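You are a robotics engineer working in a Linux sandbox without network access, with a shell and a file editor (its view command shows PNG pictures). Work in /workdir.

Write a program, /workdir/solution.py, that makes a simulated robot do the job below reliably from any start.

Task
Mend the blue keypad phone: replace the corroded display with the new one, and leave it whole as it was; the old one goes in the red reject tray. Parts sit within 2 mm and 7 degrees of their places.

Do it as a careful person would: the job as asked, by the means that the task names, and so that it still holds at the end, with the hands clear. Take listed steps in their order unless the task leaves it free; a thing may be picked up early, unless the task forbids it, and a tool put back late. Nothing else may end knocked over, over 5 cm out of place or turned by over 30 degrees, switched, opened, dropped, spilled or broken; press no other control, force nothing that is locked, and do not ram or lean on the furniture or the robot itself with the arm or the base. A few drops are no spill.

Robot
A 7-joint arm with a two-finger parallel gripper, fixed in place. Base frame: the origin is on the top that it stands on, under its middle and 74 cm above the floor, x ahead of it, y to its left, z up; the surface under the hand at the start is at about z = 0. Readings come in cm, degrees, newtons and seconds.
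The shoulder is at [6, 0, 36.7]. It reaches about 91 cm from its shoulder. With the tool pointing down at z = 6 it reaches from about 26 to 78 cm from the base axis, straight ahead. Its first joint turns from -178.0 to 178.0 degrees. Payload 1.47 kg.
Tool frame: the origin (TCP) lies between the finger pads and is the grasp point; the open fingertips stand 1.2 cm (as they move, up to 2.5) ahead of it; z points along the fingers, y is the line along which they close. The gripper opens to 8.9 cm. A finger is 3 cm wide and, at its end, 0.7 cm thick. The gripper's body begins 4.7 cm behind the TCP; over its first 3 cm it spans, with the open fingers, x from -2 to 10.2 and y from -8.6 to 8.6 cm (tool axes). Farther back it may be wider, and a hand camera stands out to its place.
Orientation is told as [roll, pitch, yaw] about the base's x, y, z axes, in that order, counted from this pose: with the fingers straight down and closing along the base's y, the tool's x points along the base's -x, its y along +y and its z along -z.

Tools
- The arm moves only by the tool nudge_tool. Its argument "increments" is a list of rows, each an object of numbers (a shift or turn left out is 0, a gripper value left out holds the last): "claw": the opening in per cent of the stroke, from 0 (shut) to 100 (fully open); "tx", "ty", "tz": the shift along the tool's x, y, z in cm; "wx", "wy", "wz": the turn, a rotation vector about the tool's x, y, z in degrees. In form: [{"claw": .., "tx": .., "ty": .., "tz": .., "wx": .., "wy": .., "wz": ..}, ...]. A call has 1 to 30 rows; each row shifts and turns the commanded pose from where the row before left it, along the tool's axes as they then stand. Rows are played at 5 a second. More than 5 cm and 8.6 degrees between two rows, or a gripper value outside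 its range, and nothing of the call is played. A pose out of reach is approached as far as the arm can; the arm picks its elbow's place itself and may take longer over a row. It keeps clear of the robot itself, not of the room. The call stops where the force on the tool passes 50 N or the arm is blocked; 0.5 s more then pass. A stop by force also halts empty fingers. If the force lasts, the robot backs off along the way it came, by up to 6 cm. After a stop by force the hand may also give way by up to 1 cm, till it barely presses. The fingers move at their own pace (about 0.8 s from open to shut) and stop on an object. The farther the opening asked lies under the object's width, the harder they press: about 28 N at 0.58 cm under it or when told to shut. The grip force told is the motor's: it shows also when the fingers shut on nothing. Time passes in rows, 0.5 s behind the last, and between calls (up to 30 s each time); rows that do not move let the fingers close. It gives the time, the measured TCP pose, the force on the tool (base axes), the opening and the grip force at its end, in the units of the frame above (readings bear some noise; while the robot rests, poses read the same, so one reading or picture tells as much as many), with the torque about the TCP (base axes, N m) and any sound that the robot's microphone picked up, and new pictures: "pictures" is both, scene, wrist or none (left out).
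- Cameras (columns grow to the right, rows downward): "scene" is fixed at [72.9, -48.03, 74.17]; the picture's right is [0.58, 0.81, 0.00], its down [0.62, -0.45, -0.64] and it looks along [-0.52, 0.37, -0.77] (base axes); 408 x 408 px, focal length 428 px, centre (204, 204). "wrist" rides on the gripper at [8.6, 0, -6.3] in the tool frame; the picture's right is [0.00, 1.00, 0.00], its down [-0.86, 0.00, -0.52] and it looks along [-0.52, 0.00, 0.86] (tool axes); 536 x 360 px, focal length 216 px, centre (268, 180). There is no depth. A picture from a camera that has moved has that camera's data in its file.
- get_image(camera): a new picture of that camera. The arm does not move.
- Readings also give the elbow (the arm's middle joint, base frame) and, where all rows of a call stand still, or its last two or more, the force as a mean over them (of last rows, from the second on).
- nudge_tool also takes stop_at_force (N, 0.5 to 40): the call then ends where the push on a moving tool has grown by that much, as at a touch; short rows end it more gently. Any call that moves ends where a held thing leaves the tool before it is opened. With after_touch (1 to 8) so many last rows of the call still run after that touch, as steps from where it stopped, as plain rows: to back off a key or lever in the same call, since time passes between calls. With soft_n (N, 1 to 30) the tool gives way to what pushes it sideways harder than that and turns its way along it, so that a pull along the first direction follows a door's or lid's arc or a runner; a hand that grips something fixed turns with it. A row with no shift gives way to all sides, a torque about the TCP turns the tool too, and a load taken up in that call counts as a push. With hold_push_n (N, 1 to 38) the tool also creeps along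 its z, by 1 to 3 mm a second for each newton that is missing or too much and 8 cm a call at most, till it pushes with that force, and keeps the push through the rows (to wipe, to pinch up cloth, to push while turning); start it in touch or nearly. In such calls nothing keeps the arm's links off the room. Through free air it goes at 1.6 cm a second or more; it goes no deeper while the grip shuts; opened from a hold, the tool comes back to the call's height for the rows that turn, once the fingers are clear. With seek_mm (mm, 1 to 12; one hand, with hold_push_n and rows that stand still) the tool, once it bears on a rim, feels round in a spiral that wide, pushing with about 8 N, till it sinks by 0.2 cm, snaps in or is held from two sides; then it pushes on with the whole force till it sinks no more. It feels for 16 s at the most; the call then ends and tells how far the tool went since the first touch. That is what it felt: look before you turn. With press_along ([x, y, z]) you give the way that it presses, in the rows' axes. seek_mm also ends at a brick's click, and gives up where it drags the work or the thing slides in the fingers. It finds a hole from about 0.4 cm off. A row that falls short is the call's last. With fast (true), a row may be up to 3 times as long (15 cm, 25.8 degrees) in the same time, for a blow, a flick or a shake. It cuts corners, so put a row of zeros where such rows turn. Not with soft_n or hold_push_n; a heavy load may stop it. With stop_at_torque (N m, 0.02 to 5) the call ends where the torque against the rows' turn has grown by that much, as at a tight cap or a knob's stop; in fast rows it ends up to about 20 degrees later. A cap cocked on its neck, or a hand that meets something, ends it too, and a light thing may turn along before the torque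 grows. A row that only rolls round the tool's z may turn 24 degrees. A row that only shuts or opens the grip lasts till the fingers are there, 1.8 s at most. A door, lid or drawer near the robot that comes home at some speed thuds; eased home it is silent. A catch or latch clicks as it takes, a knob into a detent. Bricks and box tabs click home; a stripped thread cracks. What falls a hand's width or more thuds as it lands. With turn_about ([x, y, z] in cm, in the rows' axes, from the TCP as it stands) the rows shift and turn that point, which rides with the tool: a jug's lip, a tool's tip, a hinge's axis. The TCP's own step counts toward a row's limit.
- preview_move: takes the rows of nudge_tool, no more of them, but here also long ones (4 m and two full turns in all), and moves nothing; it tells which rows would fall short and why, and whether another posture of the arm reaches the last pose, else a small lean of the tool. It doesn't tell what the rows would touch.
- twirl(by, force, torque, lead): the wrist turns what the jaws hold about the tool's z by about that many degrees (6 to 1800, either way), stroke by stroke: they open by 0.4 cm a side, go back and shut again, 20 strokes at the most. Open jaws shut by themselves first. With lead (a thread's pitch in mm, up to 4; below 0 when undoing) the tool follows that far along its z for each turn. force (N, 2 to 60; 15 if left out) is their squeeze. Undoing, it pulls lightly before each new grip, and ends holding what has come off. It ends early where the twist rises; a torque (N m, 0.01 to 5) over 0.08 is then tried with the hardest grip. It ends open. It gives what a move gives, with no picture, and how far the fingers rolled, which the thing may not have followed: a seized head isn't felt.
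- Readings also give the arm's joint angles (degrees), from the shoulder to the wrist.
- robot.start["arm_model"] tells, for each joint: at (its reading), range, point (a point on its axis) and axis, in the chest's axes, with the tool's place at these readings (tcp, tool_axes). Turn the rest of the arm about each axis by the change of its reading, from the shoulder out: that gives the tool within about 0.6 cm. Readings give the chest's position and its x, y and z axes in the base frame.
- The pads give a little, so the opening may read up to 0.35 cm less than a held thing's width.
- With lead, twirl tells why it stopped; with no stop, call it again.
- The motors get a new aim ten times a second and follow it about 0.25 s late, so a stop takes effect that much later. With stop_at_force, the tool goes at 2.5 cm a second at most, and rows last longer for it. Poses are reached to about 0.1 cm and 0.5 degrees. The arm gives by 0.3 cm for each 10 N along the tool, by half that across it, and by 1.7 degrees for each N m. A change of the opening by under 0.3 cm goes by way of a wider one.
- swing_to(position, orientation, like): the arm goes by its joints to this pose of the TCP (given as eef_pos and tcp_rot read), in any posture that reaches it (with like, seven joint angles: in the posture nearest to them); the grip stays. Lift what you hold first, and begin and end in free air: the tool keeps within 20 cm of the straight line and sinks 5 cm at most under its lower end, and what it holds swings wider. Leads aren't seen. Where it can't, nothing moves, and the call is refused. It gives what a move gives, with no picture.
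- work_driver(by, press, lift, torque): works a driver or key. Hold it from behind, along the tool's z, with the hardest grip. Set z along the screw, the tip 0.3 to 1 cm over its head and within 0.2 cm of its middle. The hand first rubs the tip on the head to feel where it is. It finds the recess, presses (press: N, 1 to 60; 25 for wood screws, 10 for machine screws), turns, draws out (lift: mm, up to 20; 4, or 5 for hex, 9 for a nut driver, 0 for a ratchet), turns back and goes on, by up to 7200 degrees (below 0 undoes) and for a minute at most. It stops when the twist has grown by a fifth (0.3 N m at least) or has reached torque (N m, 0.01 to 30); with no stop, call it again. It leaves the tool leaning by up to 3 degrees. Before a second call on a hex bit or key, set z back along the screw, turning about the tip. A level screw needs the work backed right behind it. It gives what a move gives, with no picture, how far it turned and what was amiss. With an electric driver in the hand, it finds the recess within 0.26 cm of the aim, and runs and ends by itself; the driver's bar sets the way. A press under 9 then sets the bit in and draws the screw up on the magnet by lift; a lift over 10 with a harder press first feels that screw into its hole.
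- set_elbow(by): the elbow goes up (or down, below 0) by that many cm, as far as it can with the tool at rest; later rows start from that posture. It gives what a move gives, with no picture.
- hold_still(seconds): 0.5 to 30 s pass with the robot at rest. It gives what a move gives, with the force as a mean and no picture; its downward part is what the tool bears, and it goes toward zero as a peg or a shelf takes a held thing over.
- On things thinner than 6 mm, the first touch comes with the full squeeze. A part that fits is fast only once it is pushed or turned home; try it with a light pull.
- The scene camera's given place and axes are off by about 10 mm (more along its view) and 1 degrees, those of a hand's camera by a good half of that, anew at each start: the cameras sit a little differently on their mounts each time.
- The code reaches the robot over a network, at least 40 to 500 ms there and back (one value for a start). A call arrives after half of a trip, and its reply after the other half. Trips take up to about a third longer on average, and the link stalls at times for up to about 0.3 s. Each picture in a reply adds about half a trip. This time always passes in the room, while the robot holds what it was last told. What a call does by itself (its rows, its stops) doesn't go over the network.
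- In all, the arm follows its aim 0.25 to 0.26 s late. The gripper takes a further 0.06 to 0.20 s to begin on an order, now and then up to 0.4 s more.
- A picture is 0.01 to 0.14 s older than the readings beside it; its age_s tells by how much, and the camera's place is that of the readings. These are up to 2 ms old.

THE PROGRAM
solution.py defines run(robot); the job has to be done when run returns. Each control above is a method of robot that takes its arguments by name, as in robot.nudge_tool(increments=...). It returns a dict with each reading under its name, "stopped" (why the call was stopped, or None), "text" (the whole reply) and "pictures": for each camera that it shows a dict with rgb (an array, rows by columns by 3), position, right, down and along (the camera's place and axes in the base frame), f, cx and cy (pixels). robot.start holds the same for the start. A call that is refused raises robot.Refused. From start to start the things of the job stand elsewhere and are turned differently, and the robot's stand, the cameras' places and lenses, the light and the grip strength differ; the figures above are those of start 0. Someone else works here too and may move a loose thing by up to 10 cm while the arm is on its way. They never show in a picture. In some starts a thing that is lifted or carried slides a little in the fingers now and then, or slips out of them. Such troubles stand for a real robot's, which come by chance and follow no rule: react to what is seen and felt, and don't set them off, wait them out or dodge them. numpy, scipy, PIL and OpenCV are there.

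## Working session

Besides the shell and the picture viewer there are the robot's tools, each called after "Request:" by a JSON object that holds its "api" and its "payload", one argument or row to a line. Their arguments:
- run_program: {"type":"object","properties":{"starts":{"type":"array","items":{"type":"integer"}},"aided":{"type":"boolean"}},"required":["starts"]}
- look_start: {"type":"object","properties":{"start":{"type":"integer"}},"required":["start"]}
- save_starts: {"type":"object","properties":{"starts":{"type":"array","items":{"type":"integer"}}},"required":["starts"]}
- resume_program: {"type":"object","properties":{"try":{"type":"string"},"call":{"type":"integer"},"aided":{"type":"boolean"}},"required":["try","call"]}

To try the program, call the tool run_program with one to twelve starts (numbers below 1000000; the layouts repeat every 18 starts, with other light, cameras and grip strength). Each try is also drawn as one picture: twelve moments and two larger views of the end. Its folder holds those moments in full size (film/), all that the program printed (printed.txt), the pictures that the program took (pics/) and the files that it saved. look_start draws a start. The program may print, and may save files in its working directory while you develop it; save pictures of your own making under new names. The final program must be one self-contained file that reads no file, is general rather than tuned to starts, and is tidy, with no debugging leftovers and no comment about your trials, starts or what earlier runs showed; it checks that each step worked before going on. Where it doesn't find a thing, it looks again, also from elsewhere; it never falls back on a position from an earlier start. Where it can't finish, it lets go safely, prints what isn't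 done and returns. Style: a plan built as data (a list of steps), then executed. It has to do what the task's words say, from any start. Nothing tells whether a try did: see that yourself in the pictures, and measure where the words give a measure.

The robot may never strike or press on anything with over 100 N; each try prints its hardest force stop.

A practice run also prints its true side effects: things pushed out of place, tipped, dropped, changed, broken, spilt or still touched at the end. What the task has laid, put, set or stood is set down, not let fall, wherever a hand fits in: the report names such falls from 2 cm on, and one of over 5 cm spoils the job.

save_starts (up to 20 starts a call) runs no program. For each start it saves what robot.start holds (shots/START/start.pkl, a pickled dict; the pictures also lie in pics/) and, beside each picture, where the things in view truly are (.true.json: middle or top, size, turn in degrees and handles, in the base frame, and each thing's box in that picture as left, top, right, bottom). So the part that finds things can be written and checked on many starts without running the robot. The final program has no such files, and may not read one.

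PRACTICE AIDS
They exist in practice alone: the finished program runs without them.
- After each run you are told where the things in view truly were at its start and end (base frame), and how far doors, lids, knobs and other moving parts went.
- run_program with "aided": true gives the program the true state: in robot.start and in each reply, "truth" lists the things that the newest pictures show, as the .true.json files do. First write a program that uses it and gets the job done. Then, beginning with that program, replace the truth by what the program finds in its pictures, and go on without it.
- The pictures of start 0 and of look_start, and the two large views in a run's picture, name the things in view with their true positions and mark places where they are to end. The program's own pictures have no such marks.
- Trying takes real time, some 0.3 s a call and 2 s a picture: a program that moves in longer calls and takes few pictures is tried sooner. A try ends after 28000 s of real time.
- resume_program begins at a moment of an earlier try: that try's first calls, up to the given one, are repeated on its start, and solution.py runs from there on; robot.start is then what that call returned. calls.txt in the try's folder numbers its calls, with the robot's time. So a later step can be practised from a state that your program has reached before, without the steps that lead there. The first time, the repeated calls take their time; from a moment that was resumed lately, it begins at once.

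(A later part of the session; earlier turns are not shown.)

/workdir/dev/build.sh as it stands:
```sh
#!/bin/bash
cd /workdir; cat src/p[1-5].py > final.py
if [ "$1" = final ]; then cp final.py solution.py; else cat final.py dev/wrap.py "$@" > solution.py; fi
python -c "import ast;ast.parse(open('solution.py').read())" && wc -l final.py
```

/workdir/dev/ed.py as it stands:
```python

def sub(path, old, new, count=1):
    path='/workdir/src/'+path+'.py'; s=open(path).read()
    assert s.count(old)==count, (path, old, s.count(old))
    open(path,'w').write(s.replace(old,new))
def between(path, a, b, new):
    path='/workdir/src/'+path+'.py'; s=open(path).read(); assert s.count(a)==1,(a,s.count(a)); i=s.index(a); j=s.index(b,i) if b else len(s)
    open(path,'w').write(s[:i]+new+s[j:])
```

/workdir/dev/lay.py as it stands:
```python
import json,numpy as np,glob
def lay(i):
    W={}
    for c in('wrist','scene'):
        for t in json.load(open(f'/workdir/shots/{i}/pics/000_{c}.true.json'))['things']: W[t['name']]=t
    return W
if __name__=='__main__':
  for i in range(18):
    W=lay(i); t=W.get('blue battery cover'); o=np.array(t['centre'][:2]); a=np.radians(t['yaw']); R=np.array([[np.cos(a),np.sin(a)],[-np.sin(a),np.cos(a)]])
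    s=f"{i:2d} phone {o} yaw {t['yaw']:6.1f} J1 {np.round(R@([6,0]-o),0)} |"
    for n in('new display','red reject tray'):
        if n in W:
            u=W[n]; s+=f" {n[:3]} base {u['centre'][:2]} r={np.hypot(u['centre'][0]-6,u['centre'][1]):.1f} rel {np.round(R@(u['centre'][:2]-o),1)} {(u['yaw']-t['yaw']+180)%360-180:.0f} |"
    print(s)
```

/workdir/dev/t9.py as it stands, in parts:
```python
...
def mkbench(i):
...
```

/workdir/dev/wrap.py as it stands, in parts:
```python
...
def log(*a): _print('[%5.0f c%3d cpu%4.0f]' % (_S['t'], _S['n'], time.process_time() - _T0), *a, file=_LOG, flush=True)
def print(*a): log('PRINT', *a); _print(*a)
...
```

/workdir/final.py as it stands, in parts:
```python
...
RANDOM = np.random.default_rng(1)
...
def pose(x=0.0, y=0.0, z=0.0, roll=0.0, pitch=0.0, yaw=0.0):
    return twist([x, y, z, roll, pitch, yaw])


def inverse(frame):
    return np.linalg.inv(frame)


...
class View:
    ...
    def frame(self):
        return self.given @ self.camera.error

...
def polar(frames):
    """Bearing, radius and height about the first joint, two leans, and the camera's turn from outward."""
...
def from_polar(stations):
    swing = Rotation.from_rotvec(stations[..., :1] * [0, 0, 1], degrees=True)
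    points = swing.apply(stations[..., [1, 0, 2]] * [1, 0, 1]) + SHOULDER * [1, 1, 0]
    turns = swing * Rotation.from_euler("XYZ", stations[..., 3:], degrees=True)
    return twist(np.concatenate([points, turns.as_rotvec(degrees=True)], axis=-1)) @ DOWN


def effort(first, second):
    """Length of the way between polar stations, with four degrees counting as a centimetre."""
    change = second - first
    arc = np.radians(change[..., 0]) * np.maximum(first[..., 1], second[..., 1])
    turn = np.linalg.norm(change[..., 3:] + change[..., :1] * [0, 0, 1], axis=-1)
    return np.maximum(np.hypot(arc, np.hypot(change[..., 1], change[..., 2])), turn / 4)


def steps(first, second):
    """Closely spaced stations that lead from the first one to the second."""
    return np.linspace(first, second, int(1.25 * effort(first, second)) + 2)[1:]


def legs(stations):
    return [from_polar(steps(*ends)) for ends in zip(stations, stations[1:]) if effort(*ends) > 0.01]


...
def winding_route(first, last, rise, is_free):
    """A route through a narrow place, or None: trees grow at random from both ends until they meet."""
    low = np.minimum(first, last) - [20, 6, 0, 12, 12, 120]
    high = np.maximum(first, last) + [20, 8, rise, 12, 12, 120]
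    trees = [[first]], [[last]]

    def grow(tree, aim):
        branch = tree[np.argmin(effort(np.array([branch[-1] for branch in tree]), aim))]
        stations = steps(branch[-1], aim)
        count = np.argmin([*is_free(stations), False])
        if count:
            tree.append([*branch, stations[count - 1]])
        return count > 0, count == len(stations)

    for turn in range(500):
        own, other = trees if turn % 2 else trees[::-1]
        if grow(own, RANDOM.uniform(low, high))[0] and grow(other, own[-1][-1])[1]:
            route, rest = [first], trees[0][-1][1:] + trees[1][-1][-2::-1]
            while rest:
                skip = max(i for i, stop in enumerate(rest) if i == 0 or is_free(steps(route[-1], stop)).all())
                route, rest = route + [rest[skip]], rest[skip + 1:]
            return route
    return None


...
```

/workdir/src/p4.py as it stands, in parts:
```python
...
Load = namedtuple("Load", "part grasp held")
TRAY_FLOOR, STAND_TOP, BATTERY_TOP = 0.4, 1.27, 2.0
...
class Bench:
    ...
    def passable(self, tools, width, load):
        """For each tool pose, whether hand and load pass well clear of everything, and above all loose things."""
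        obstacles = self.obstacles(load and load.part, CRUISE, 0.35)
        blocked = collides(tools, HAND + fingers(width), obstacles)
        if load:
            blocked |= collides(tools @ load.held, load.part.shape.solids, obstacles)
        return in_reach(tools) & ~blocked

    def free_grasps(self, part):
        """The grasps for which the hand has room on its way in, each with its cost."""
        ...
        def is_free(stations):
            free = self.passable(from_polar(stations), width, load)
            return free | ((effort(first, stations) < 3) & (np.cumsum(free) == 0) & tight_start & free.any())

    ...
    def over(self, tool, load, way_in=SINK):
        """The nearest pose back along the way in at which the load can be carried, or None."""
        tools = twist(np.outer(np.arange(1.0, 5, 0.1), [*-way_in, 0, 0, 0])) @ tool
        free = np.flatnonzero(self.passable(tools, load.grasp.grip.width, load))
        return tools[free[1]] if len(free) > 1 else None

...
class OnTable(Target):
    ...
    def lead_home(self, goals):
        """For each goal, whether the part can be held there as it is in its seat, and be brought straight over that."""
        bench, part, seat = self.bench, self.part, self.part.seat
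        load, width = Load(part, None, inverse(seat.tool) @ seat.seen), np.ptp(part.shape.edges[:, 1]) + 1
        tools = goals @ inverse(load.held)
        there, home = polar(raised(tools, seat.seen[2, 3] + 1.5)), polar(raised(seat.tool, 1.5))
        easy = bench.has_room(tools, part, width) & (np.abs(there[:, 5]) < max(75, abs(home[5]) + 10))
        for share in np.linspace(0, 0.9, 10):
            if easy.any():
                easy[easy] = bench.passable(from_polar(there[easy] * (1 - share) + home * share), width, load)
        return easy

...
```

```bash
cd /workdir/dev && cat > t20.py <<'EOF'
from t9 import *
import vt
b,W=mkbench(9)
b.new_display.frame[2,3]=STAND_TOP
part=b.new_display
b.cover.frame=b.phone.frame@pose(-18,4.5,0); b.housing.frame=b.phone.frame@pose(0,-12,0); b.board.frame=b.phone.frame@pose(1.8,-12,2); b.old_display.frame=None
gs=sorted(b.free_grasps(part),key=lambda c:c[0]); print(len(gs))
seen=set()
for c,g in gs:
    k=(g.grip.endwise,g.grip.lean,round(polar(part.frame@g.frame)[5]/30))
    if k in seen: continue
    seen.add(k)
    tool=part.frame@g.frame; load=Load(part,g,g.held); clear=b.over(tool,load,tool[:3,2])
    if clear is None: continue
    goal=b.phone.frame@pose(-15,-15,0); over=b.over(goal@inverse(g.held),load)
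    first,last=polar(clear),polar(over)
    print('%.1f'%c,tuple(g.grip),first.round(),last.round())
    for rise in (1,3,5,8,12):
        out=[]
        for k in range(3):
            t=time.time(); r=winding_route(first,last,rise,lambda s:b.passable(from_polar(s),g.grip.width,load))
            out.append('%s/%.0fs'%(r and '%.1f'%max((np.concatenate(legs(r))@g.held)[:,2,3]),time.time()-t))
        print('   ',rise,out,flush=True)
    if len(seen)>=3: break
EOF
timeout 550 python t20.py
```

```text
leaf 0.8855542528945153 [-13.02  11.12  -0.02   0.68   0.26   2.19]
632
4.6 (3.8, -0.45, 0, 0, False, -35, 0, False, 3.3333333333333335) [-20.  18.   6.  34.  -8.  78.] [ 65.  43.   6. -13. -33. -23.]
    1 ['None/6s', 'None/6s', 'None/5s']
    3 ['6.2/1s', '6.5/3s', 'None/5s']
    5 ['None/5s', 'None/5s', 'None/5s']
    8 ['8.1/3s', '10.2/4s', '8.6/4s']
    12 ['None/6s', 'None/6s', 'None/6s']
5.1 (3.8, -0.45, 0, 0, False, 35, 0, False, 3.3333333333333335) [ -20.   18.    6.   34.   -8. -102.] [ 65.  43.   6. -13. -33. 157.]
    1 ['None/7s', 'None/6s', 'None/7s']
    3 ['None/6s', 'None/6s', 'None/6s']
    5 ['None/6s', 'None/6s', 'None/5s']
    8 ['None/5s', '7.9/3s', 'None/5s']
    12 ['16.8/0s', 'None/7s', 'None/7s']
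5.5 (3.8, -0.45, 0, 0, False, -10, 0, False, 1.6666666666666665) [ -13.   19.    6.   -9.    4. -112.] [ 64.  43.   6.   3.   9. 160.]
    1 ['None/7s', '4.1/6s', '4.4/4s']
    3 ['6.4/6s', 'None/8s', '6.7/3s']
    5 ['5.4/7s', '7.2/1s', '6.0/1s']
    8 ['10.3/2s', '6.0/5s', '5.1/7s']
    12 ['9.4/0s', '4.5/3s', '11.2/1s']
```

```bash
cd /workdir/dev && cat > t21.py <<'EOF'
from t9 import *
def wr(first, last, rise, is_free, mode, N=500):
    low = np.minimum(first, last) - [20, 6, 0, 12, 12, 120]
    high = np.maximum(first, last) + [20, 8, rise, 12, 12, 120]
    trees = [[first]], [[last]]
    def grow(tree, aim):
        branch = tree[np.argmin(effort(np.array([branch[-1] for branch in tree]), aim))]
        stations = steps(branch[-1], aim)
        count = np.argmin([*is_free(stations), False])
        if count:
            tree.append([*branch, stations[count - 1]])
        return count > 0, count == len(stations)
    def aim(own):
        if mode==0: return RANDOM.uniform(low,high)
        if mode==1:
            c=RANDOM.uniform(low,high,(60,6)); ok=is_free(c); return c[np.argmax(ok)]
        if mode==2:
            c=np.clip(own[RANDOM.integers(len(own))][-1]+RANDOM.normal(size=(20,6))*[10,2,1.5,8,8,25],low,high); return c[np.argmax(is_free(c))]
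        if mode==3:
            if RANDOM.random()<.5: c=RANDOM.uniform(low,high,(20,6))
            else: c=np.clip(own[-1-min(len(own)-1,int(RANDOM.exponential(5)))][-1]+RANDOM.normal(size=(20,6))*[10,2,1.5,8,8,25],low,high)
            return c[np.argmax(is_free(c))]
        if mode==4:
            c=np.clip(first+(last-first)*RANDOM.uniform(0,1,(30,6))*[1,1,1,1,1,1]+RANDOM.normal(size=(30,6))*[5,3,rise/2,6,6,40],low,high); return c[np.argmax(is_free(c))]
    for turn in range(N):
        own, other = trees if turn % 2 else trees[::-1]
        if grow(own, aim(own))[0] and grow(other, own[-1][-1])[1]:
            route, rest = [first], trees[0][-1][1:] + trees[1][-1][-2::-1]
            while rest:
                skip = max(i for i, stop in enumerate(rest) if i == 0 or is_free(steps(route[-1], stop)).all())
                route, rest = route + [rest[skip]], rest[skip + 1:]
            return route
    return None
b,W=mkbench(9)
b.new_display.frame[2,3]=STAND_TOP
part=b.new_display
b.cover.frame=b.phone.frame@pose(-18,4.5,0); b.housing.frame=b.phone.frame@pose(0,-12,0); b.board.frame=b.phone.frame@pose(1.8,-12,2); b.old_display.frame=None
gs=sorted(b.free_grasps(part),key=lambda c:c[0]); print(len(gs))
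g=gs[0][1]
tool=part.frame@g.frame; load=Load(part,g,g.held); clear=b.over(tool,load,tool[:3,2])
goal=b.phone.frame@pose(-15,-15,0); over=b.over(goal@inverse(g.held),load)
first,last=polar(clear),polar(over)
for mode in map(int,sys.argv[1:]):
    for rise in (1,4):
        out=[]
        for k in range(6):
            t=time.time(); r=wr(first,last,rise,lambda s:b.passable(from_polar(s),g.grip.width,load),mode)
            out.append('%s/%.0fs'%(r and '%.1f'%max((np.concatenate(legs(r))@g.held)[:,2,3]),time.time()-t))
        print(mode,'   ',rise,out,flush=True)
EOF
(timeout 550 python t21.py 1 2 > /tmp/a.txt & timeout 550 python t21.py 3 4 > /tmp/b.txt; wait); cat /tmp/a.txt /tmp/b.txt
```

```text
leaf 0.8855542528945153 [-13.02  11.12  -0.02   0.68   0.26   2.19]
632
1     1 ['None/32s', '4.3/10s', 'None/27s', 'None/24s', 'None/22s', '4.6/9s']
1     4 ['7.6/18s', '5.8/11s', 'None/21s', 'None/19s', '7.2/0s', '5.5/10s']
2     1 ['4.5/9s', '4.6/4s', '4.8/12s', '4.4/2s', '4.5/3s', '4.6/2s']
2     4 ['7.2/4s', '7.3/1s', '5.9/6s', '5.5/6s', '6.8/2s', '7.6/9s']
leaf 0.8855542528945153 [-13.02  11.12  -0.02   0.68   0.26   2.19]
632
3     1 ['4.7/4s', '4.1/6s', '5.2/4s', '4.6/4s', 'None/24s', '3.9/8s']
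3     4 ['4.8/3s', '7.3/3s', '9.3/10s', '6.5/2s', '5.5/9s', '6.0/7s']
4     1 ['None/18s', 'None/18s', 'None/19s', 'None/17s', 'None/15s', 'None/15s']
4     4 ['None/15s', 'None/15s', 'None/16s', 'None/17s', 'None/16s', 'None/13s']
```

```bash
cd /workdir/dev && cat > /tmp/e.py <<'EOF'
from ed import *
sub('p3', '''        if grow(own, RANDOM.uniform(low, high))[0] and grow(other, own[-1][-1])[1]:
''', '''        aims = np.clip(own[RANDOM.integers(len(own))][-1] + RANDOM.normal(size=(12, 6)) * stride, low, high)
        if grow(own, aims[np.argmax(is_free(aims))])[0] and grow(other, own[-1][-1])[1]:
''')
sub('p3', '''    trees = [[first]], [[last]]
''', '''    trees, stride = ([[first]], [[last]]), [10, 2, 1 + rise / 4, 8, 8, 30]
''')
EOF
PYTHONPATH=. python /tmp/e.py && cd .. && dev/build.sh && awk 'length>120' src/*.py; cd dev; (python t13.py 9 2 1 3 6 > /tmp/a.txt 2>&1 & python t13.py 9 4 10 12 14 16 > /tmp/b.txt 2>&1; wait); cat /tmp/a.txt /tmp/b.txt | grep -v ^leaf
```

```text
1565 final.py
== layout 9
  new display       OnTable   tip -0.45 x 0.0 e0 lean -35 skew 0 op 4.8 psi 74 -> (-15.0 -15.0 0.0 y-0 t0) r 43 psi -23 legs 3 3 top 4.4 22.5s
  new display       InPhone   tip 0.15 x 0.0 e0 lean 0 skew 0 op 4.8 psi -19 -> (-3.0 0.0 2.0 y-0 t0) r 29 psi 1 legs 2 1 top 3.3 3.4s
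== layout 2
  new display       OnTable   tip -0.45 x 0.8 e1 lean -20 skew 8 op 5.7 psi -165 -> (-13.5 -4.5 0.0 y0 t0) r 36 psi 106 legs 3 4 top 4.5 11.6s
  new display       InPhone   tip 0.15 x 0.0 e0 lean 0 skew 0 op 4.8 psi 16 -> (-3.0 0.0 2.0 y0 t0) r 28 psi 31 legs 2 1 top 3.3 3.7s
== layout 1
  new display       OnTable   tip -0.45 x 0.0 e1 lean 10 skew 0 op 5.4 psi -17 -> (-24.0 10.5 0.0 y0 t0) r 54 psi -69 legs 1 2 top 4.6 13.7s
  new display       InPhone   tip 0.15 x 0.0 e0 lean 0 skew 0 op 4.8 psi 22 -> (-3.0 -0.0 2.0 y0 t0) r 30 psi 18 legs 1 1 top 3.3 4.4s
== layout 3
  new display       OnTable   tip -0.45 x -1.5 e0 lean 10 skew 0 op 4.8 psi 59 -> (-13.5 6.0 0.0 y0 t0) r 41 psi 30 legs 1 4 top 4.5 12.8s
  new display       InPhone   tip 0.15 x 0.0 e0 lean 0 skew 0 op 4.8 psi 31 -> (-3.0 0.0 2.0 y0 t0) r 28 psi 31 legs 1 1 top 3.3 5.2s
== layout 6
  new display       OnTable   tip -0.45 x 0.0 e0 lean 20 skew 0 op 4.8 psi 67 -> (-27.0 3.0 0.0 y-0 t0) r 49 psi 11 legs 1 4 top 4.0 11.3s
  new display       InPhone   tip 0.15 x 0.0 e0 lean 0 skew 0 op 4.8 psi 10 -> (-3.0 0.0 2.0 y-0 t0) r 24 psi 14 legs 1 1 top 3.3 3.8s
== layout 9
  new display       OnTable   tip -0.45 x 0.0 e0 lean -35 skew 0 op 4.8 psi 74 -> (-15.0 -15.0 0.0 y-0 t0) r 43 psi -23 legs 3 3 top 4.4 22.3s
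  new display       InPhone   tip 0.15 x 0.0 e0 lean 0 skew 0 op 4.8 psi -19 -> (-3.0 0.0 2.0 y-0 t0) r 29 psi 1 legs 2 1 top 3.3 3.3s
== layout 4
  new display       OnTable   tip -0.45 x 0.0 e1 lean 10 skew -8 op 5.7 psi -14 -> (-28.5 7.5 0.0 y0 t0) r 51 psi -70 legs 3 4 top 7.7 34.9s
  new display       InPhone   tip 0.15 x 0.0 e0 lean 0 skew 0 op 4.8 psi 20 -> (-3.0 0.0 2.0 y0 t0) r 24 psi 24 legs 1 1 top 3.3 2.3s
== layout 10
  new display       OnTable   tip -0.45 x 0.8 e1 lean -30 skew 0 op 5.4 psi 156 -> (-13.5 3.0 0.0 y-0 t0) r 40 psi 96 legs 1 2 top 4.3 12.6s
  new display       InPhone   tip 0.15 x 0.0 e0 lean 0 skew 0 op 4.8 psi 5 -> (-3.0 0.0 2.0 y-0 t0) r 29 psi 1 legs 3 1 top 3.3 4.7s
== layout 12
  new display       OnTable   tip -0.45 x 0.8 e0 lean 10 skew 0 op 4.8 psi 36 -> (-13.5 4.5 0.0 y0 t0) r 41 psi 20 legs 3 3 top 4.0 11.5s
  new display       InPhone   tip 0.15 x 0.0 e0 lean 0 skew 0 op 4.8 psi 19 -> (-3.0 -0.0 2.0 y0 t0) r 30 psi 18 legs 1 1 top 3.3 4.4s
== layout 14
  new display       OnTable   tip -0.45 x 0.0 e0 lean 10 skew 0 op 4.8 psi 24 -> (19.5 7.5 0.0 y0 t0) r 23 psi 74 legs 1 1 top 3.5 8.0s
  new display       InPhone   tip 0.15 x 0.0 e0 lean 0 skew 0 op 4.8 psi 74 -> (-3.0 -0.0 2.0 y0 t0) r 32 psi 26 legs 1 1 top 3.3 2.2s
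== layout 16
  new display       InPhone   tip 0.15 x 0.0 e0 lean 0 skew 0 op 4.8 psi -41 -> (-3.0 0.0 2.0 y0 t0) r 28 psi -21 legs 1 3 top 3.6 2.3s
```

```bash
cd /workdir/dev && cat > /tmp/e.py <<'EOF'
from ed import *
sub('p3', '''        aims = np.clip(own[RANDOM.integers(len(own))][-1] + RANDOM.normal(size=(12, 6)) * stride, low, high)
''', '''        scatter = RANDOM.normal(size=(12, 6)) * stride * RANDOM.choice((1, 1, 5))
        aims = np.clip(own[RANDOM.integers(len(own))][-1] + scatter, low, high)
''')
sub('p4', 'max(75, abs(home[5]) + 10)', 'max(60, abs(home[5]) + 10)')
EOF
PYTHONPATH=. python /tmp/e.py && cd .. && dev/build.sh && awk 'length>120' src/*.py; cd dev; (python t13.py 9 4 1 4 6 > /tmp/a.txt 2>&1 & python t13.py 9 4 10 14 2 > /tmp/b.txt 2>&1; wait); cat /tmp/a.txt /tmp/b.txt | grep -v ^leaf
```

```text
1566 final.py
== layout 9
  new display       OnTable   tip -0.45 x 0.0 e0 lean -35 skew 0 op 4.8 psi 74 -> (-15.0 -15.0 0.0 y-0 t0) r 43 psi -23 legs 3 2 top 4.7 35.4s
  new display       InPhone   tip 0.15 x 0.0 e0 lean 0 skew 0 op 4.8 psi -19 -> (-3.0 0.0 2.0 y-0 t0) r 29 psi 1 legs 2 1 top 3.3 3.9s
== layout 4
  new display       OnTable   tip -0.45 x 0.0 e1 lean -30 skew -8 op 5.7 psi 165 -> (-12.0 7.5 0.0 y-35 t0) r 36 psi 86 legs 3 3 top 4.5 7.4s
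  new display       InPhone   tip 0.15 x 0.8 e0 lean 0 skew 0 op 4.8 psi -6 -> (-3.0 0.0 2.0 y0 t0) r 23 psi 25 legs 3 1 top 3.3 2.0s
== layout 1
  new display       OnTable   tip -0.45 x 0.0 e1 lean 10 skew 0 op 5.4 psi -17 -> (-24.0 10.5 0.0 y0 t0) r 54 psi -69 legs 1 3 top 4.6 11.9s
  new display       InPhone   tip 0.15 x 0.0 e0 lean 0 skew 0 op 4.8 psi 22 -> (-3.0 -0.0 2.0 y0 t0) r 30 psi 18 legs 1 1 top 3.3 3.6s
== layout 4
  new display       OnTable   tip -0.45 x 0.0 e1 lean -30 skew -8 op 5.7 psi 165 -> (-12.0 7.5 0.0 y-35 t0) r 36 psi 86 legs 3 2 top 4.2 8.8s
  new display       InPhone   tip 0.15 x 0.0 e0 lean 0 skew 0 op 4.8 psi -6 -> (-3.0 0.0 2.0 y0 t0) r 24 psi 24 legs 3 1 top 3.3 2.1s
== layout 6
  new display       OnTable   tip -0.45 x 0.0 e0 lean 20 skew 0 op 4.8 psi 67 -> (-27.0 3.0 0.0 y-0 t0) r 49 psi 11 legs 1 4 top 4.0 10.6s
  new display       InPhone   tip 0.15 x 0.0 e0 lean 0 skew 0 op 4.8 psi 10 -> (-3.0 0.0 2.0 y-0 t0) r 24 psi 14 legs 1 1 top 3.3 2.9s
== layout 9
  new display       OnTable   tip -0.45 x 0.0 e0 lean -35 skew 0 op 4.8 psi 74 -> (-15.0 -15.0 0.0 y-0 t0) r 43 psi -23 legs 3 2 top 4.7 35.1s
  new display       InPhone   tip 0.15 x 0.0 e0 lean 0 skew 0 op 4.8 psi -19 -> (-3.0 0.0 2.0 y-0 t0) r 29 psi 1 legs 2 1 top 3.3 4.0s
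== layout 4
  new display       OnTable   tip -0.45 x 0.0 e1 lean -30 skew -8 op 5.7 psi 165 -> (-12.0 7.5 0.0 y-35 t0) r 36 psi 86 legs 3 3 top 4.5 7.5s
  new display       InPhone   tip 0.15 x 0.8 e0 lean 0 skew 0 op 4.8 psi -6 -> (-3.0 0.0 2.0 y0 t0) r 23 psi 25 legs 3 1 top 3.3 1.9s
== layout 10
  new display       OnTable   tip -0.45 x 0.8 e1 lean -30 skew 0 op 5.4 psi 156 -> (-13.5 3.0 0.0 y-0 t0) r 40 psi 96 legs 1 2 top 4.7 9.8s
  new display       InPhone   tip 0.15 x 0.0 e0 lean 0 skew 0 op 4.8 psi 5 -> (-3.0 0.0 2.0 y-0 t0) r 29 psi 1 legs 3 1 top 3.3 3.6s
== layout 14
  new display       OnTable   tip -0.45 x 0.0 e0 lean 10 skew 0 op 4.8 psi 24 -> (-12.0 -9.0 0.0 y0 t0) r 38 psi 8 legs 1 2 top 3.5 9.1s
  new display       InPhone   tip 0.15 x 0.0 e0 lean 0 skew 0 op 4.8 psi 8 -> (-3.0 -0.0 2.0 y0 t0) r 32 psi 26 legs 1 1 top 3.3 3.8s
== layout 2
  new display       OnTable   tip -0.45 x 0.8 e1 lean -20 skew 8 op 5.7 psi -165 -> (-13.5 -4.5 0.0 y0 t0) r 36 psi 106 legs 3 4 top 4.5 11.8s
  new display       InPhone   tip 0.15 x 0.0 e0 lean 0 skew 0 op 4.8 psi 16 -> (-3.0 0.0 2.0 y0 t0) r 28 psi 31 legs 2 1 top 3.3 4.1s
```

Request:
{"api": "run_program", "payload": {
  "starts": [27,25,20,19,32,33,22,26],
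  "aided": true
}}

```text
start 27: the program ran to its end; ended at 443 s after 276 calls; force stops 0; side effects: none; picture: runs/040_start27/film.png
truly, at the start (base frame, cm): new display middle [24.3, -4.7, 1.6], turned -125.0 degrees; phone fascia middle [24.7, 17.7, 2.2], turned -135.0 degrees; grey inner housing middle [24.7, 17.7, 2.7], turned -135.0 degrees; blue battery cover middle [24.7, 17.7, 3.7], turned -135.0 degrees; tray top [34.0, 34.5, 0.4], turned -135.0 degrees; leaflet middle [48.8, 11.6, 13.3], turned -134.0 degrees; small parts board middle [24.3, -4.7, 0.7], turned -125.0 degrees; red reject tray middle [34.0, 34.5, 1.0], turned -135.0 degrees
truly, at the end (base frame, cm): phone fascia middle [24.7, 17.7, 2.2], turned -135.0 degrees; grey inner housing middle [24.7, 17.7, 2.7], turned -135.0 degrees; blue battery cover middle [24.7, 17.7, 3.7], turned -135.0 degrees; corroded display middle [34.0, 34.5, 0.7], turned -134.0 degrees; tray top [34.1, 34.5, 0.4], turned -135.0 degrees; red reject tray middle [34.1, 34.5, 1.0], turned -135.0 degrees; leaflet middle [49.1, 10.7, 13.3], turned -132.0 degrees; small parts board middle [24.3, -4.7, 0.7], turned -125.0 degrees
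Done: find the phone.
Done: measure the phone and the room around it.
Done: find the new display.
Done: find the reject tray.
Done: take off the battery cover.
Done: take out the inner housing with the battery.
Done: lift out the circuit board.
Done: put the corroded display in the reject tray.
Done: seat the new display.
Done: put the circuit board back on its pins.
Done: snap the inner housing back.
Trying again: the part slipped out of the fingers.
Done: snap the battery cover back.
Done: move the hand clear.

start 25: the program ran to its end; ended at 601 s after 437 calls; force stops 0; side effects: none; picture: runs/040_start25/film.png
truly, at the start (base frame, cm): new display middle [-2.7, -19.6, 1.6], turned 163.0 degrees; grey inner housing middle [10.6, -24.7, 2.7], turned 135.0 degrees; blue battery cover middle [10.6, -24.7, 3.7], turned 135.0 degrees; tray top [27.5, -44.9, 0.4], turned 123.0 degrees; red reject tray middle [27.5, -44.9, 1.0], turned 123.0 degrees; leaflet middle [0.2, -44.7, 13.3], turned 135.0 degrees; small parts board middle [-2.7, -19.6, 0.7], turned 163.0 degrees
truly, at the end (base frame, cm): phone fascia middle [10.6, -24.7, 2.2], turned 135.0 degrees; grey inner housing middle [10.6, -24.7, 2.7], turned 135.0 degrees; blue battery cover middle [10.6, -24.7, 3.7], turned 135.0 degrees; corroded display middle [27.7, -45.1, 0.7], turned 123.0 degrees; tray top [27.6, -44.9, 0.4], turned 123.0 degrees; leaflet middle [0.2, -44.7, 13.3], turned 135.0 degrees; small parts board middle [-2.7, -19.6, 0.7], turned 163.0 degrees; red reject tray middle [27.6, -44.9, 1.0], turned 123.0 degrees
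Done: find the phone.
Done: measure the phone and the room around it.
Done: find the new display.
Done: find the reject tray.
Done: take off the battery cover.
Done: take out the inner housing with the battery.
Done: lift out the circuit board.
Done: put the corroded display in the reject tray.
Trying again: the fingers did not get down beside the new display.
Done: seat the new display.
Done: put the circuit board back on its pins.
Done: snap the inner housing back.
Done: snap the battery cover back.
Done: move the hand clear.

start 20: the program ran to its end; ended at 460 s after 277 calls; force stops 0; side effects: none; picture: runs/040_start20/film.png
truly, at the start (base frame, cm): new display middle [-7.5, -15.8, 1.6], turned 146.0 degrees; phone fascia middle [10.6, -24.7, 2.2], turned 135.0 degrees; grey inner housing middle [10.6, -24.7, 2.7], turned 135.0 degrees; blue battery cover middle [10.6, -24.7, 3.7], turned 135.0 degrees; tray top [23.9, -41.2, 0.4], turned 167.0 degrees; leaflet middle [-3.8, -41.8, 13.3], turned 135.0 degrees; red reject tray middle [23.9, -41.2, 1.0], turned 167.0 degrees; small parts board middle [-7.5, -15.8, 0.7], turned 146.0 degrees
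truly, at the end (base frame, cm): phone fascia middle [10.6, -24.7, 2.2], turned 135.0 degrees; grey inner housing middle [10.6, -24.7, 2.7], turned 135.0 degrees; blue battery cover middle [10.6, -24.7, 3.7], turned 135.0 degrees; corroded display middle [23.7, -41.2, 0.7], turned 136.0 degrees; tray top [23.9, -41.2, 0.4], turned 167.0 degrees; leaflet middle [-3.8, -41.8, 13.3], turned 135.0 degrees; red reject tray middle [23.9, -41.2, 1.0], turned 167.0 degrees; small parts board middle [-7.5, -15.8, 0.7], turned 146.0 degrees
Done: find the phone.
Done: measure the phone and the room around it.
Done: find the new display.
Done: find the reject tray.
Done: take off the battery cover.
Done: take out the inner housing with the battery.
Done: lift out the circuit board.
Done: put the corroded display in the reject tray.
Trying again: the new display is not where it was.
Done: seat the new display.
Done: put the circuit board back on its pins.
Done: snap the inner housing back.
Done: snap the battery cover back.
Done: move the hand clear.

start 19: the program ran to its end; ended at 540 s after 289 calls; force stops 0; side effects: none; picture: runs/040_start19/film.png
truly, at the start (base frame, cm): new display middle [6.0, -16.9, 1.6], turned 163.0 degrees; phone fascia middle [17.7, -24.7, 2.2], turned 135.0 degrees; grey inner housing middle [17.7, -24.7, 2.7], turned 135.0 degrees; blue battery cover middle [17.7, -24.7, 3.7], turned 135.0 degrees; tray top [33.6, -44.7, 0.4], turned 114.0 degrees; leaflet middle [1.9, -40.6, 13.3], turned 135.0 degrees; small parts board middle [6.0, -16.9, 0.7], turned 163.0 degrees
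truly, at the end (base frame, cm): grey inner housing middle [17.7, -24.7, 2.7], turned 135.0 degrees; blue battery cover middle [17.7, -24.7, 3.7], turned 135.0 degrees; corroded display middle [33.5, -44.7, 0.7], turned 145.0 degrees; tray top [33.6, -44.7, 0.4], turned 114.0 degrees; small parts board middle [6.0, -16.9, 0.7], turned 163.0 degrees; leaflet middle [1.9, -40.6, 13.3], turned 135.0 degrees; red reject tray middle [33.6, -44.7, 1.0], turned 114.0 degrees
Done: find the phone.
Done: measure the phone and the room around it.
Done: find the new display.
Done: find the reject tray.
Done: take off the battery cover.
Done: take out the inner housing with the battery.
Done: lift out the circuit board.
Done: put the corroded display in the reject tray.
Trying again: the fingers did not close on the new display.
Done: seat the new display.
Done: put the circuit board back on its pins.
Done: snap the inner housing back.
Done: snap the battery cover back.
Done: move the hand clear.

start 32: the program ran to its end; ended at 498 s after 273 calls; force stops 0; side effects: none; picture: runs/040_start32/film.png
truly, at the start (base frame, cm): new display middle [3.0, -18.1, 1.6], turned 104.0 degrees; grey inner housing middle [14.1, -28.3, 2.7], turned 135.0 degrees; blue battery cover middle [14.1, -28.3, 3.7], turned 135.0 degrees; tray top [35.2, -40.3, 0.4], turned 144.0 degrees; red reject tray middle [35.2, -40.3, 1.0], turned 144.0 degrees
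truly, at the end (base frame, cm): grey inner housing middle [14.1, -28.3, 2.7], turned 135.0 degrees; blue battery cover middle [14.1, -28.3, 3.7], turned 135.0 degrees; corroded display middle [35.2, -40.5, 0.7], turned 144.0 degrees; tray top [35.2, -40.3, 0.4], turned 144.0 degrees; leaflet middle [-4.0, -41.7, 13.3], turned 136.0 degrees; small parts board middle [3.0, -18.1, 0.7], turned 104.0 degrees; red reject tray middle [35.2, -40.3, 1.0], turned 144.0 degrees
Done: find the phone.
Done: measure the phone and the room around it.
Done: find the new display.
Done: find the reject tray.
Done: take off the battery cover.
Done: take out the inner housing with the battery.
Done: lift out the circuit board.
Done: put the corroded display in the reject tray.
Done: seat the new display.
Done: put the circuit board back on its pins.
Done: snap the inner housing back.
Done: snap the battery cover back.
Done: move the hand clear.

start 33: the program ran to its end; ended at 629 s after 386 calls; force stops 0; side effects: none; picture: runs/040_start33/film.png
truly, at the start (base frame, cm): new display middle [1.2, -18.1, 1.6], turned 132.0 degrees; grey inner housing middle [17.7, -24.7, 2.7], turned 135.0 degrees; blue battery cover middle [17.7, -24.7, 3.7], turned 135.0 degrees; tray top [36.6, -41.1, 0.4], turned 151.0 degrees; red reject tray middle [36.6, -41.1, 1.0], turned 151.0 degrees
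truly, at the end (base frame, cm): grey inner housing middle [17.7, -24.7, 2.7], turned 135.0 degrees; blue battery cover middle [17.7, -24.7, 3.7], turned 135.0 degrees; corroded display middle [36.5, -41.2, 0.7], turned 121.0 degrees; tray top [36.6, -41.1, 0.4], turned 151.0 degrees; leaflet middle [1.9, -40.4, 13.3], turned 135.0 degrees; small parts board middle [1.2, -18.1, 0.7], turned 132.0 degrees; red reject tray middle [36.6, -41.1, 1.0], turned 151.0 degrees
Done: find the phone.
Done: measure the phone and the room around it.
Done: find the new display.
Done: find the reject tray.
Done: take off the battery cover.
Done: take out the inner housing with the battery.
Done: lift out the circuit board.
Done: put the corroded display in the reject tray.
Done: seat the new display.
Trying again: the circuit board does not go into its seat.
Trying again: the part slipped out of the fingers.
Done: put the circuit board back on its pins.
Done: snap the inner housing back.
Done: snap the battery cover back.
Done: move the hand clear.

start 22: the program ran to its end; ended at 489 s after 298 calls; force stops 0; side effects: none; picture: runs/040_start22/film.png
truly, at the start (base frame, cm): grey inner housing middle [25.0, -10.0, 2.7], turned 180.0 degrees; blue battery cover middle [25.0, -10.0, 3.7], turned 180.0 degrees; tray top [49.4, -13.5, 0.4], turned 162.0 degrees; red reject tray middle [49.4, -13.5, 1.0], turned 162.0 degrees; leaflet middle [25.7, -32.0, 13.3], turned 178.0 degrees
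truly, at the end (base frame, cm): phone fascia middle [25.0, -10.0, 2.2], turned 180.0 degrees; grey inner housing middle [25.0, -10.0, 2.7], turned -180.0 degrees; blue battery cover middle [25.0, -10.0, 3.7], turned 180.0 degrees; corroded display middle [49.4, -13.5, 0.7], turned -168.0 degrees; tray top [49.5, -13.5, 0.4], turned 162.0 degrees; leaflet middle [25.7, -32.0, 13.3], turned 178.0 degrees; red reject tray middle [49.5, -13.5, 1.0], turned 162.0 degrees; small parts board middle [7.0, -16.1, 0.7], turned 178.0 degrees
Done: find the phone.
Done: measure the phone and the room around it.
Done: find the new display.
Done: find the reject tray.
Done: take off the battery cover.
Done: take out the inner housing with the battery.
Done: lift out the circuit board.
Done: put the corroded display in the reject tray.
Trying again: the new display is not where it was.
Done: seat the new display.
Done: put the circuit board back on its pins.
Done: snap the inner housing back.
Done: snap the battery cover back.
Done: move the hand clear.

start 26: the program ran to its end; ended at 468 s after 245 calls; force stops 0; side effects: none; picture: runs/040_start26/film.png
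truly, at the start (base frame, cm): new display middle [6.2, -16.9, 1.6], turned 99.0 degrees; phone fascia middle [17.7, -24.7, 2.2], turned 135.0 degrees; grey inner housing middle [17.7, -24.7, 2.7], turned 135.0 degrees; blue battery cover middle [17.7, -24.7, 3.7], turned 135.0 degrees; tray top [28.2, -39.6, 0.4], turned 120.0 degrees; leaflet middle [3.2, -41.7, 13.3], turned 134.0 degrees; small parts board middle [6.2, -16.9, 0.7], turned 99.0 degrees; red reject tray middle [28.2, -39.6, 1.0], turned 120.0 degrees
truly, at the end (base frame, cm): phone fascia middle [17.7, -24.7, 2.2], turned 135.0 degrees; grey inner housing middle [17.7, -24.7, 2.7], turned 135.0 degrees; blue battery cover middle [17.7, -24.7, 3.7], turned 135.0 degrees; corroded display middle [28.1, -39.7, 0.7], turned 120.0 degrees; tray top [28.2, -39.6, 0.4], turned 120.0 degrees; small parts board middle [6.2, -17.0, 0.7], turned 99.0 degrees; leaflet middle [3.2, -41.7, 13.3], turned 134.0 degrees; red reject tray middle [28.2, -39.6, 1.0], turned 120.0 degrees
Done: find the phone.
Done: measure the phone and the room around it.
Done: find the new display.
Done: find the reject tray.
Done: take off the battery cover.
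Done: take out the inner housing with the battery.
Done: lift out the circuit board.
Done: put the corroded display in the reject tray.
Done: seat the new display.
Done: put the circuit board back on its pins.
Done: snap the inner housing back.
Done: snap the battery cover back.
Done: move the hand clear.
```

```bash
cd /workdir; cat > dev/seat.sh <<'EOF'
#!/bin/bash
# true poses of the parts when last seen in the phone
for r in "$@"; do echo "== $r"; for p in "new display" "circuit board" "inner housing" "battery cover"; do grep "noted $p" /workdir/runs/$r/log.txt | tail -1 | sed 's/.*noted/  /'; done; grep -c "heard: pop" /workdir/runs/$r/log.txt;  grep -c "heard: snap" /workdir/runs/$r/log.txt; grep -o "heard: [a-z ,]*" /workdir/runs/$r/log.txt | sort | uniq -c | tr '\n' ' '; echo; done
EOF
chmod +x dev/seat.sh; dev/seat.sh 040_start{27,25,20,19,32,33,22,26} | grep -v "^[0-9]*$"; awk '/choose new/{c++} c>=1 && c<=2' runs/040_start27/log.txt | cut -c1-200 | head -40
```

```text
== 040_start27
   new display (-2.99 0.05 2.00 yaw 0.2 tilt 0.0) TRUE (-2.95 0.03 2.00 yaw -0.6 tilt 0)
   circuit board (-0.01 -0.04 2.50 yaw -0.0 tilt 0.0) TRUE (0.09 -0.07 2.50 yaw -0.6 tilt 0)
   inner housing (-0.01 -0.01 1.90 yaw 0.2 tilt 0.0) TRUE (0.09 -0.07 1.90 yaw -0.6 tilt 0)
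   battery cover (0.03 0.00 3.30 yaw 0.4 tilt 0.0) TRUE (0.09 -0.07 3.30 yaw -0.6 tilt 0)
      2 heard: pop       2 heard: snap 
== 040_start25
   new display (-2.99 -0.00 2.00 yaw -0.0 tilt 0.0) TRUE (-3.06 0.06 2.00 yaw -0.1 tilt 0)
   circuit board (-0.05 -0.03 2.50 yaw 0.4 tilt 0.0) TRUE (-0.02 -0.02 2.50 yaw -0.1 tilt 0)
   inner housing (-0.03 0.01 1.90 yaw 0.3 tilt 0.0) TRUE (-0.02 -0.02 1.90 yaw -0.1 tilt 0)
   battery cover (0.00 -0.00 3.30 yaw -0.1 tilt 0.0) TRUE (-0.02 -0.02 3.30 yaw -0.1 tilt 0)
      2 heard: pop       2 heard: snap 
== 040_start20
   new display (-2.98 0.02 2.00 yaw -0.1 tilt 0.0) TRUE (-2.99 0.06 2.00 yaw 0.2 tilt 0)
   circuit board (-0.02 0.01 2.50 yaw 0.3 tilt 0.0) TRUE (0.05 -0.00 2.50 yaw 0.2 tilt 0)
   inner housing (0.01 0.02 1.90 yaw -0.0 tilt 0.0) TRUE (0.05 -0.00 1.90 yaw 0.2 tilt 0)
   battery cover (0.00 0.01 3.30 yaw -0.4 tilt 0.0) TRUE (0.05 -0.00 3.30 yaw 0.2 tilt 0)
      2 heard: pop       2 heard: snap 
== 040_start19
   new display (-3.01 0.02 2.00 yaw 0.1 tilt 0.0) TRUE (-3.04 0.06 2.00 yaw -0.5 tilt 0)
   circuit board (-0.05 -0.01 2.50 yaw 0.4 tilt 0.0) TRUE (0.07 0.04 2.50 yaw -0.5 tilt 0)
   inner housing (-0.02 -0.00 1.90 yaw 0.1 tilt 0.0) TRUE (-0.00 -0.03 1.90 yaw -0.5 tilt 0)
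   battery cover (0.00 0.01 3.30 yaw 0.4 tilt 0.0) TRUE (-0.00 -0.03 3.30 yaw -0.5 tilt 0)
      2 heard: pop       2 heard: snap 
== 040_start32
   new display (-3.04 0.01 2.00 yaw -0.1 tilt 0.0) TRUE (-2.98 0.03 2.00 yaw -0.2 tilt 0)
   circuit board (-0.06 -0.01 2.50 yaw -0.1 tilt 0.0) TRUE (0.13 0.01 2.50 yaw -0.2 tilt 0)
   inner housing (-0.02 0.01 1.90 yaw -0.1 tilt 0.0) TRUE (0.06 0.09 1.90 yaw -0.2 tilt 0)
   battery cover (-0.02 0.02 3.30 yaw -0.0 tilt 0.0) TRUE (0.06 0.09 3.30 yaw -0.2 tilt 0)
      2 heard: pop       2 heard: snap 
== 040_start33
   new display (-2.98 -0.01 2.00 yaw 0.1 tilt 0.0) TRUE (-2.92 -0.09 2.00 yaw -0.0 tilt 0)
   circuit board (-0.00 -0.04 2.50 yaw 0.8 tilt 0.0) TRUE (0.19 -0.09 2.50 yaw 1.0 tilt 0)
   inner housing (-0.00 0.01 1.90 yaw -0.3 tilt 0.0) TRUE (0.05 -0.09 1.90 yaw -0.0 tilt 0)
   battery cover (0.03 -0.00 3.30 yaw 0.1 tilt 0.0) TRUE (0.05 -0.09 3.30 yaw -0.0 tilt 0)
      2 heard: pop       2 heard: snap 
== 040_start22
   new display (-3.02 0.00 2.00 yaw -0.1 tilt 0.0) TRUE (-2.98 0.01 2.00 yaw 0.0 tilt 0)
   circuit board (-0.03 0.03 2.50 yaw 0.0 tilt 0.0) TRUE (0.12 0.01 2.50 yaw 0.0 tilt 0)
   inner housing (0.02 0.01 1.90 yaw -0.0 tilt 0.0) TRUE (0.02 0.01 1.90 yaw 0.0 tilt 0)
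   battery cover (0.01 0.01 3.30 yaw -0.0 tilt 0.0) TRUE (0.02 0.01 3.30 yaw 0.0 tilt 0)
      2 heard: pop       2 heard: snap 
== 040_start26
   new display (-2.97 0.01 2.00 yaw -0.2 tilt 0.0) TRUE (-3.00 -0.03 2.00 yaw -0.2 tilt 0)
   circuit board (0.01 0.01 2.50 yaw 0.0 tilt 0.0) TRUE (0.11 -0.04 2.50 yaw -0.2 tilt 0)
   inner housing (0.03 -0.01 1.90 yaw -0.2 tilt 0.0) TRUE (0.04 -0.11 1.90 yaw -0.2 tilt 0)
   battery cover (0.04 0.01 3.30 yaw 0.3 tilt 0.0) TRUE (0.04 -0.11 3.30 yaw -0.2 tilt 0)
      2 heard: pop       2 heard: snap 
[  205 c 94 cpu  86]   choose new display InPhone ((3.8, -0.45, 0, 0, False, -35, 0, False, 3.3333333333333335), 4.8, 'psi 74', 'OnTable')
[  226 c 96 cpu  86]       joints [  47.  -26. -111.  176.   29.   13. -147.]
[  226 c 97 cpu  86]       picture wrist 
[  226 c 97 cpu  86]     track new display 1 q 1.11 (16.31 15.40 1.11 yaw 10.0 tilt 0.2) from (16.38 15.37 1.27 yaw 9.8 tilt 0.0) TRUE (16.37 15.32 1.30 yaw 9.4 tilt 0)
[  226 c 97 cpu  86]     noted new display (16.29 15.39 1.27 yaw 10.0 tilt 0.0) TRUE (16.37 15.32 1.30 yaw 9.4 tilt 0)
[  230 c 99 cpu  86]     feel False F 2.5 miss [0.07 0.02 0.25] None
[  234 c103 cpu  86]     reach_in False [ 0.08  0.05 -0.03  0.07 -0.1  -0.39]
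[  235 c104 cpu  86]     opening 3.1999999999999997 3.77
[  253 c108 cpu  90]       joints [ 151.  -96. -114.  156. -150.   83.   87.]
[  253 c108 cpu  90]   carried to (-12.00 -15.00 0.00 yaw -0.0 tilt 0.0) at (-12.05 -14.92 3.42 yaw -0.1 tilt 0.2)
[  255 c109 cpu  90]     feel True F 2.5 miss [-0.04  0.09  0.4 ] (-12.05 -14.91 0.40 yaw -0.1 tilt 0.2)
[  258 c112 cpu  90]       picture wrist 
[  258 c112 cpu  90]     track new display 1 q 1.03 (-12.12 -14.88 -0.05 yaw 0.4 tilt 0.5) from (-12.05 -14.91 0.40 yaw -0.1 tilt 0.2) TRUE (-12.01 -14.87 0.00 yaw 0.4 tilt 0)
[  258 c112 cpu  90]     noted new display (-12.12 -14.88 0.00 yaw 0.4 tilt 0.0) TRUE (-12.01 -14.87 0.00 yaw 0.4 tilt 0)
[  261 c113 cpu  90]       joints [158. -86. -54. 140. -59. 109.  58.]
[  264 c114 cpu  90]       swing [ 67.   0.   0. 160.   0.  20.   0.] [ 66. -32.   2. 147.   0.  64.   0.] 
[  264 c114 cpu  94]   choose new display InPhone ((3.8, 0.15, 0, 0, False, 0, 0, False, 0.0), 4.8, 'psi -20', 'InPhone')
[  270 c116 cpu  94]       joints [ 62.  23.   3. 142.  -3.  16.  21.]
[  270 c117 cpu  94]       picture wrist 
[  270 c117 cpu  95]     track new display 1 q 1.04 (-12.01 -14.86 -0.11 yaw 1.0 tilt 0.9) from (-12.12 -14.88 0.00 yaw 0.4 tilt 0.0) TRUE (-12.01 -14.87 0.00 yaw 0.4 tilt 0)
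[  270 c117 cpu  95]     noted new display (-12.07 -14.86 0.00 yaw 0.9 tilt 0.0) TRUE (-12.01 -14.87 0.00 yaw 0.4 tilt 0)
[  274 c119 cpu  95]     feel False F 2.5 miss [0.03 0.03 0.16] None
[  277 c122 cpu  95]     reach_in False [-0.05  0.03  0.01 -0.3  -0.1   0.12]
[  279 c123 cpu  95]     opening 3.1999999999999997 3.8
[  285 c126 cpu  95]       joints [ 40.  12.   2. 164.  -4.   4.   1.]
[  285 c126 cpu  95]   carried to (-3.00 0.00 2.00 yaw -0.0 tilt 0.0) at (-2.97 0.07 3.33 yaw 0.2 tilt 0.2)
[  285 c127 cpu  95]       picture wrist 
[  285 c127 cpu  96]     track new display 1 q 0.83 (-3.04 0.07 3.33 yaw 0.6 tilt 0.2) from (-2.97 0.07 3.33 yaw 0.2 tilt 0.2) TRUE (-2.95 0.03 3.30 yaw 0.4 tilt 0)
[  285 c127 cpu  96]     track new display 1 q 0.66 (-3.29 0.06 3.39 yaw 0.9 tilt 3.5) from (-3.04 0.07 3.33 yaw 0.6 tilt 0.2) TRUE (-2.95 0.03 3.30 yaw 0.4 tilt 0)
[  285 c127 cpu  96]   close_up [-0.06  0.   -0.   -0.    0.03  0.38] vs seen [-0.03  0.05  1.33 -0.1  -0.19  0.42] in tool [   0.11   -0.     -2.57    0.04    0.   -179.62] w 3.8
[  297 c135 cpu  96]     lined [-0.07  0.02 -0.02 -0.1  -0.19 -0.08]
[  299 c136 cpu  96]     sink True F 2.5 z 4.59
[  299 c136 cpu  96]     miss [0.03 0.03 0.02] [-0.02 -0.01  0.02 -0.1  -0.19 -0.08]
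[  300 c138 cpu  96]       picture wrist 
[  300 c138 cpu  97]     track new display 1 q 1.06 (-3.01 0.04 2.00 yaw 0.2 tilt 0.0) from (-3.01 0.01 2.00 yaw 0.2 tilt 0.0) TRUE (-2.95 0.03 2.00 yaw -0.6 tilt 0)
[  300 c138 cpu  97]     track new display 1 q 1.07 (-2.94 0.04 1.92 yaw 0.2 tilt 0.4) from (-3.01 0.04 2.00 yaw 0.2 tilt 0.0) TRUE (-2.95 0.03 2.00 yaw -0.6 tilt 0)
[  300 c138 cpu  97]   close_up [ 0.    0.03 -0.   -0.    0.01  0.03] vs seen [ 0.    0.03 -0.   -0.    0.01  0.03] in tool [   0.08   -0.03   -2.59    0.36   -0.16 -179.52] w 4.81
[  300 c138 cpu  97]     miss [ 0.03 -0.   -0.  ] [ 0.    0.03 -0.   -0.    0.01  0.03]
[  302 c140 cpu  97]       picture wrist 
[  302 c140 cpu  98]     track new display 1 q 1.13 (-2.99 0.05 2.01 yaw 0.2 tilt 0.5) from (-3.01 0.04 2.00 yaw 0.2 tilt 0.0) TRUE (-2.95 0.03 2.00 yaw -0.6 tilt 0)
```

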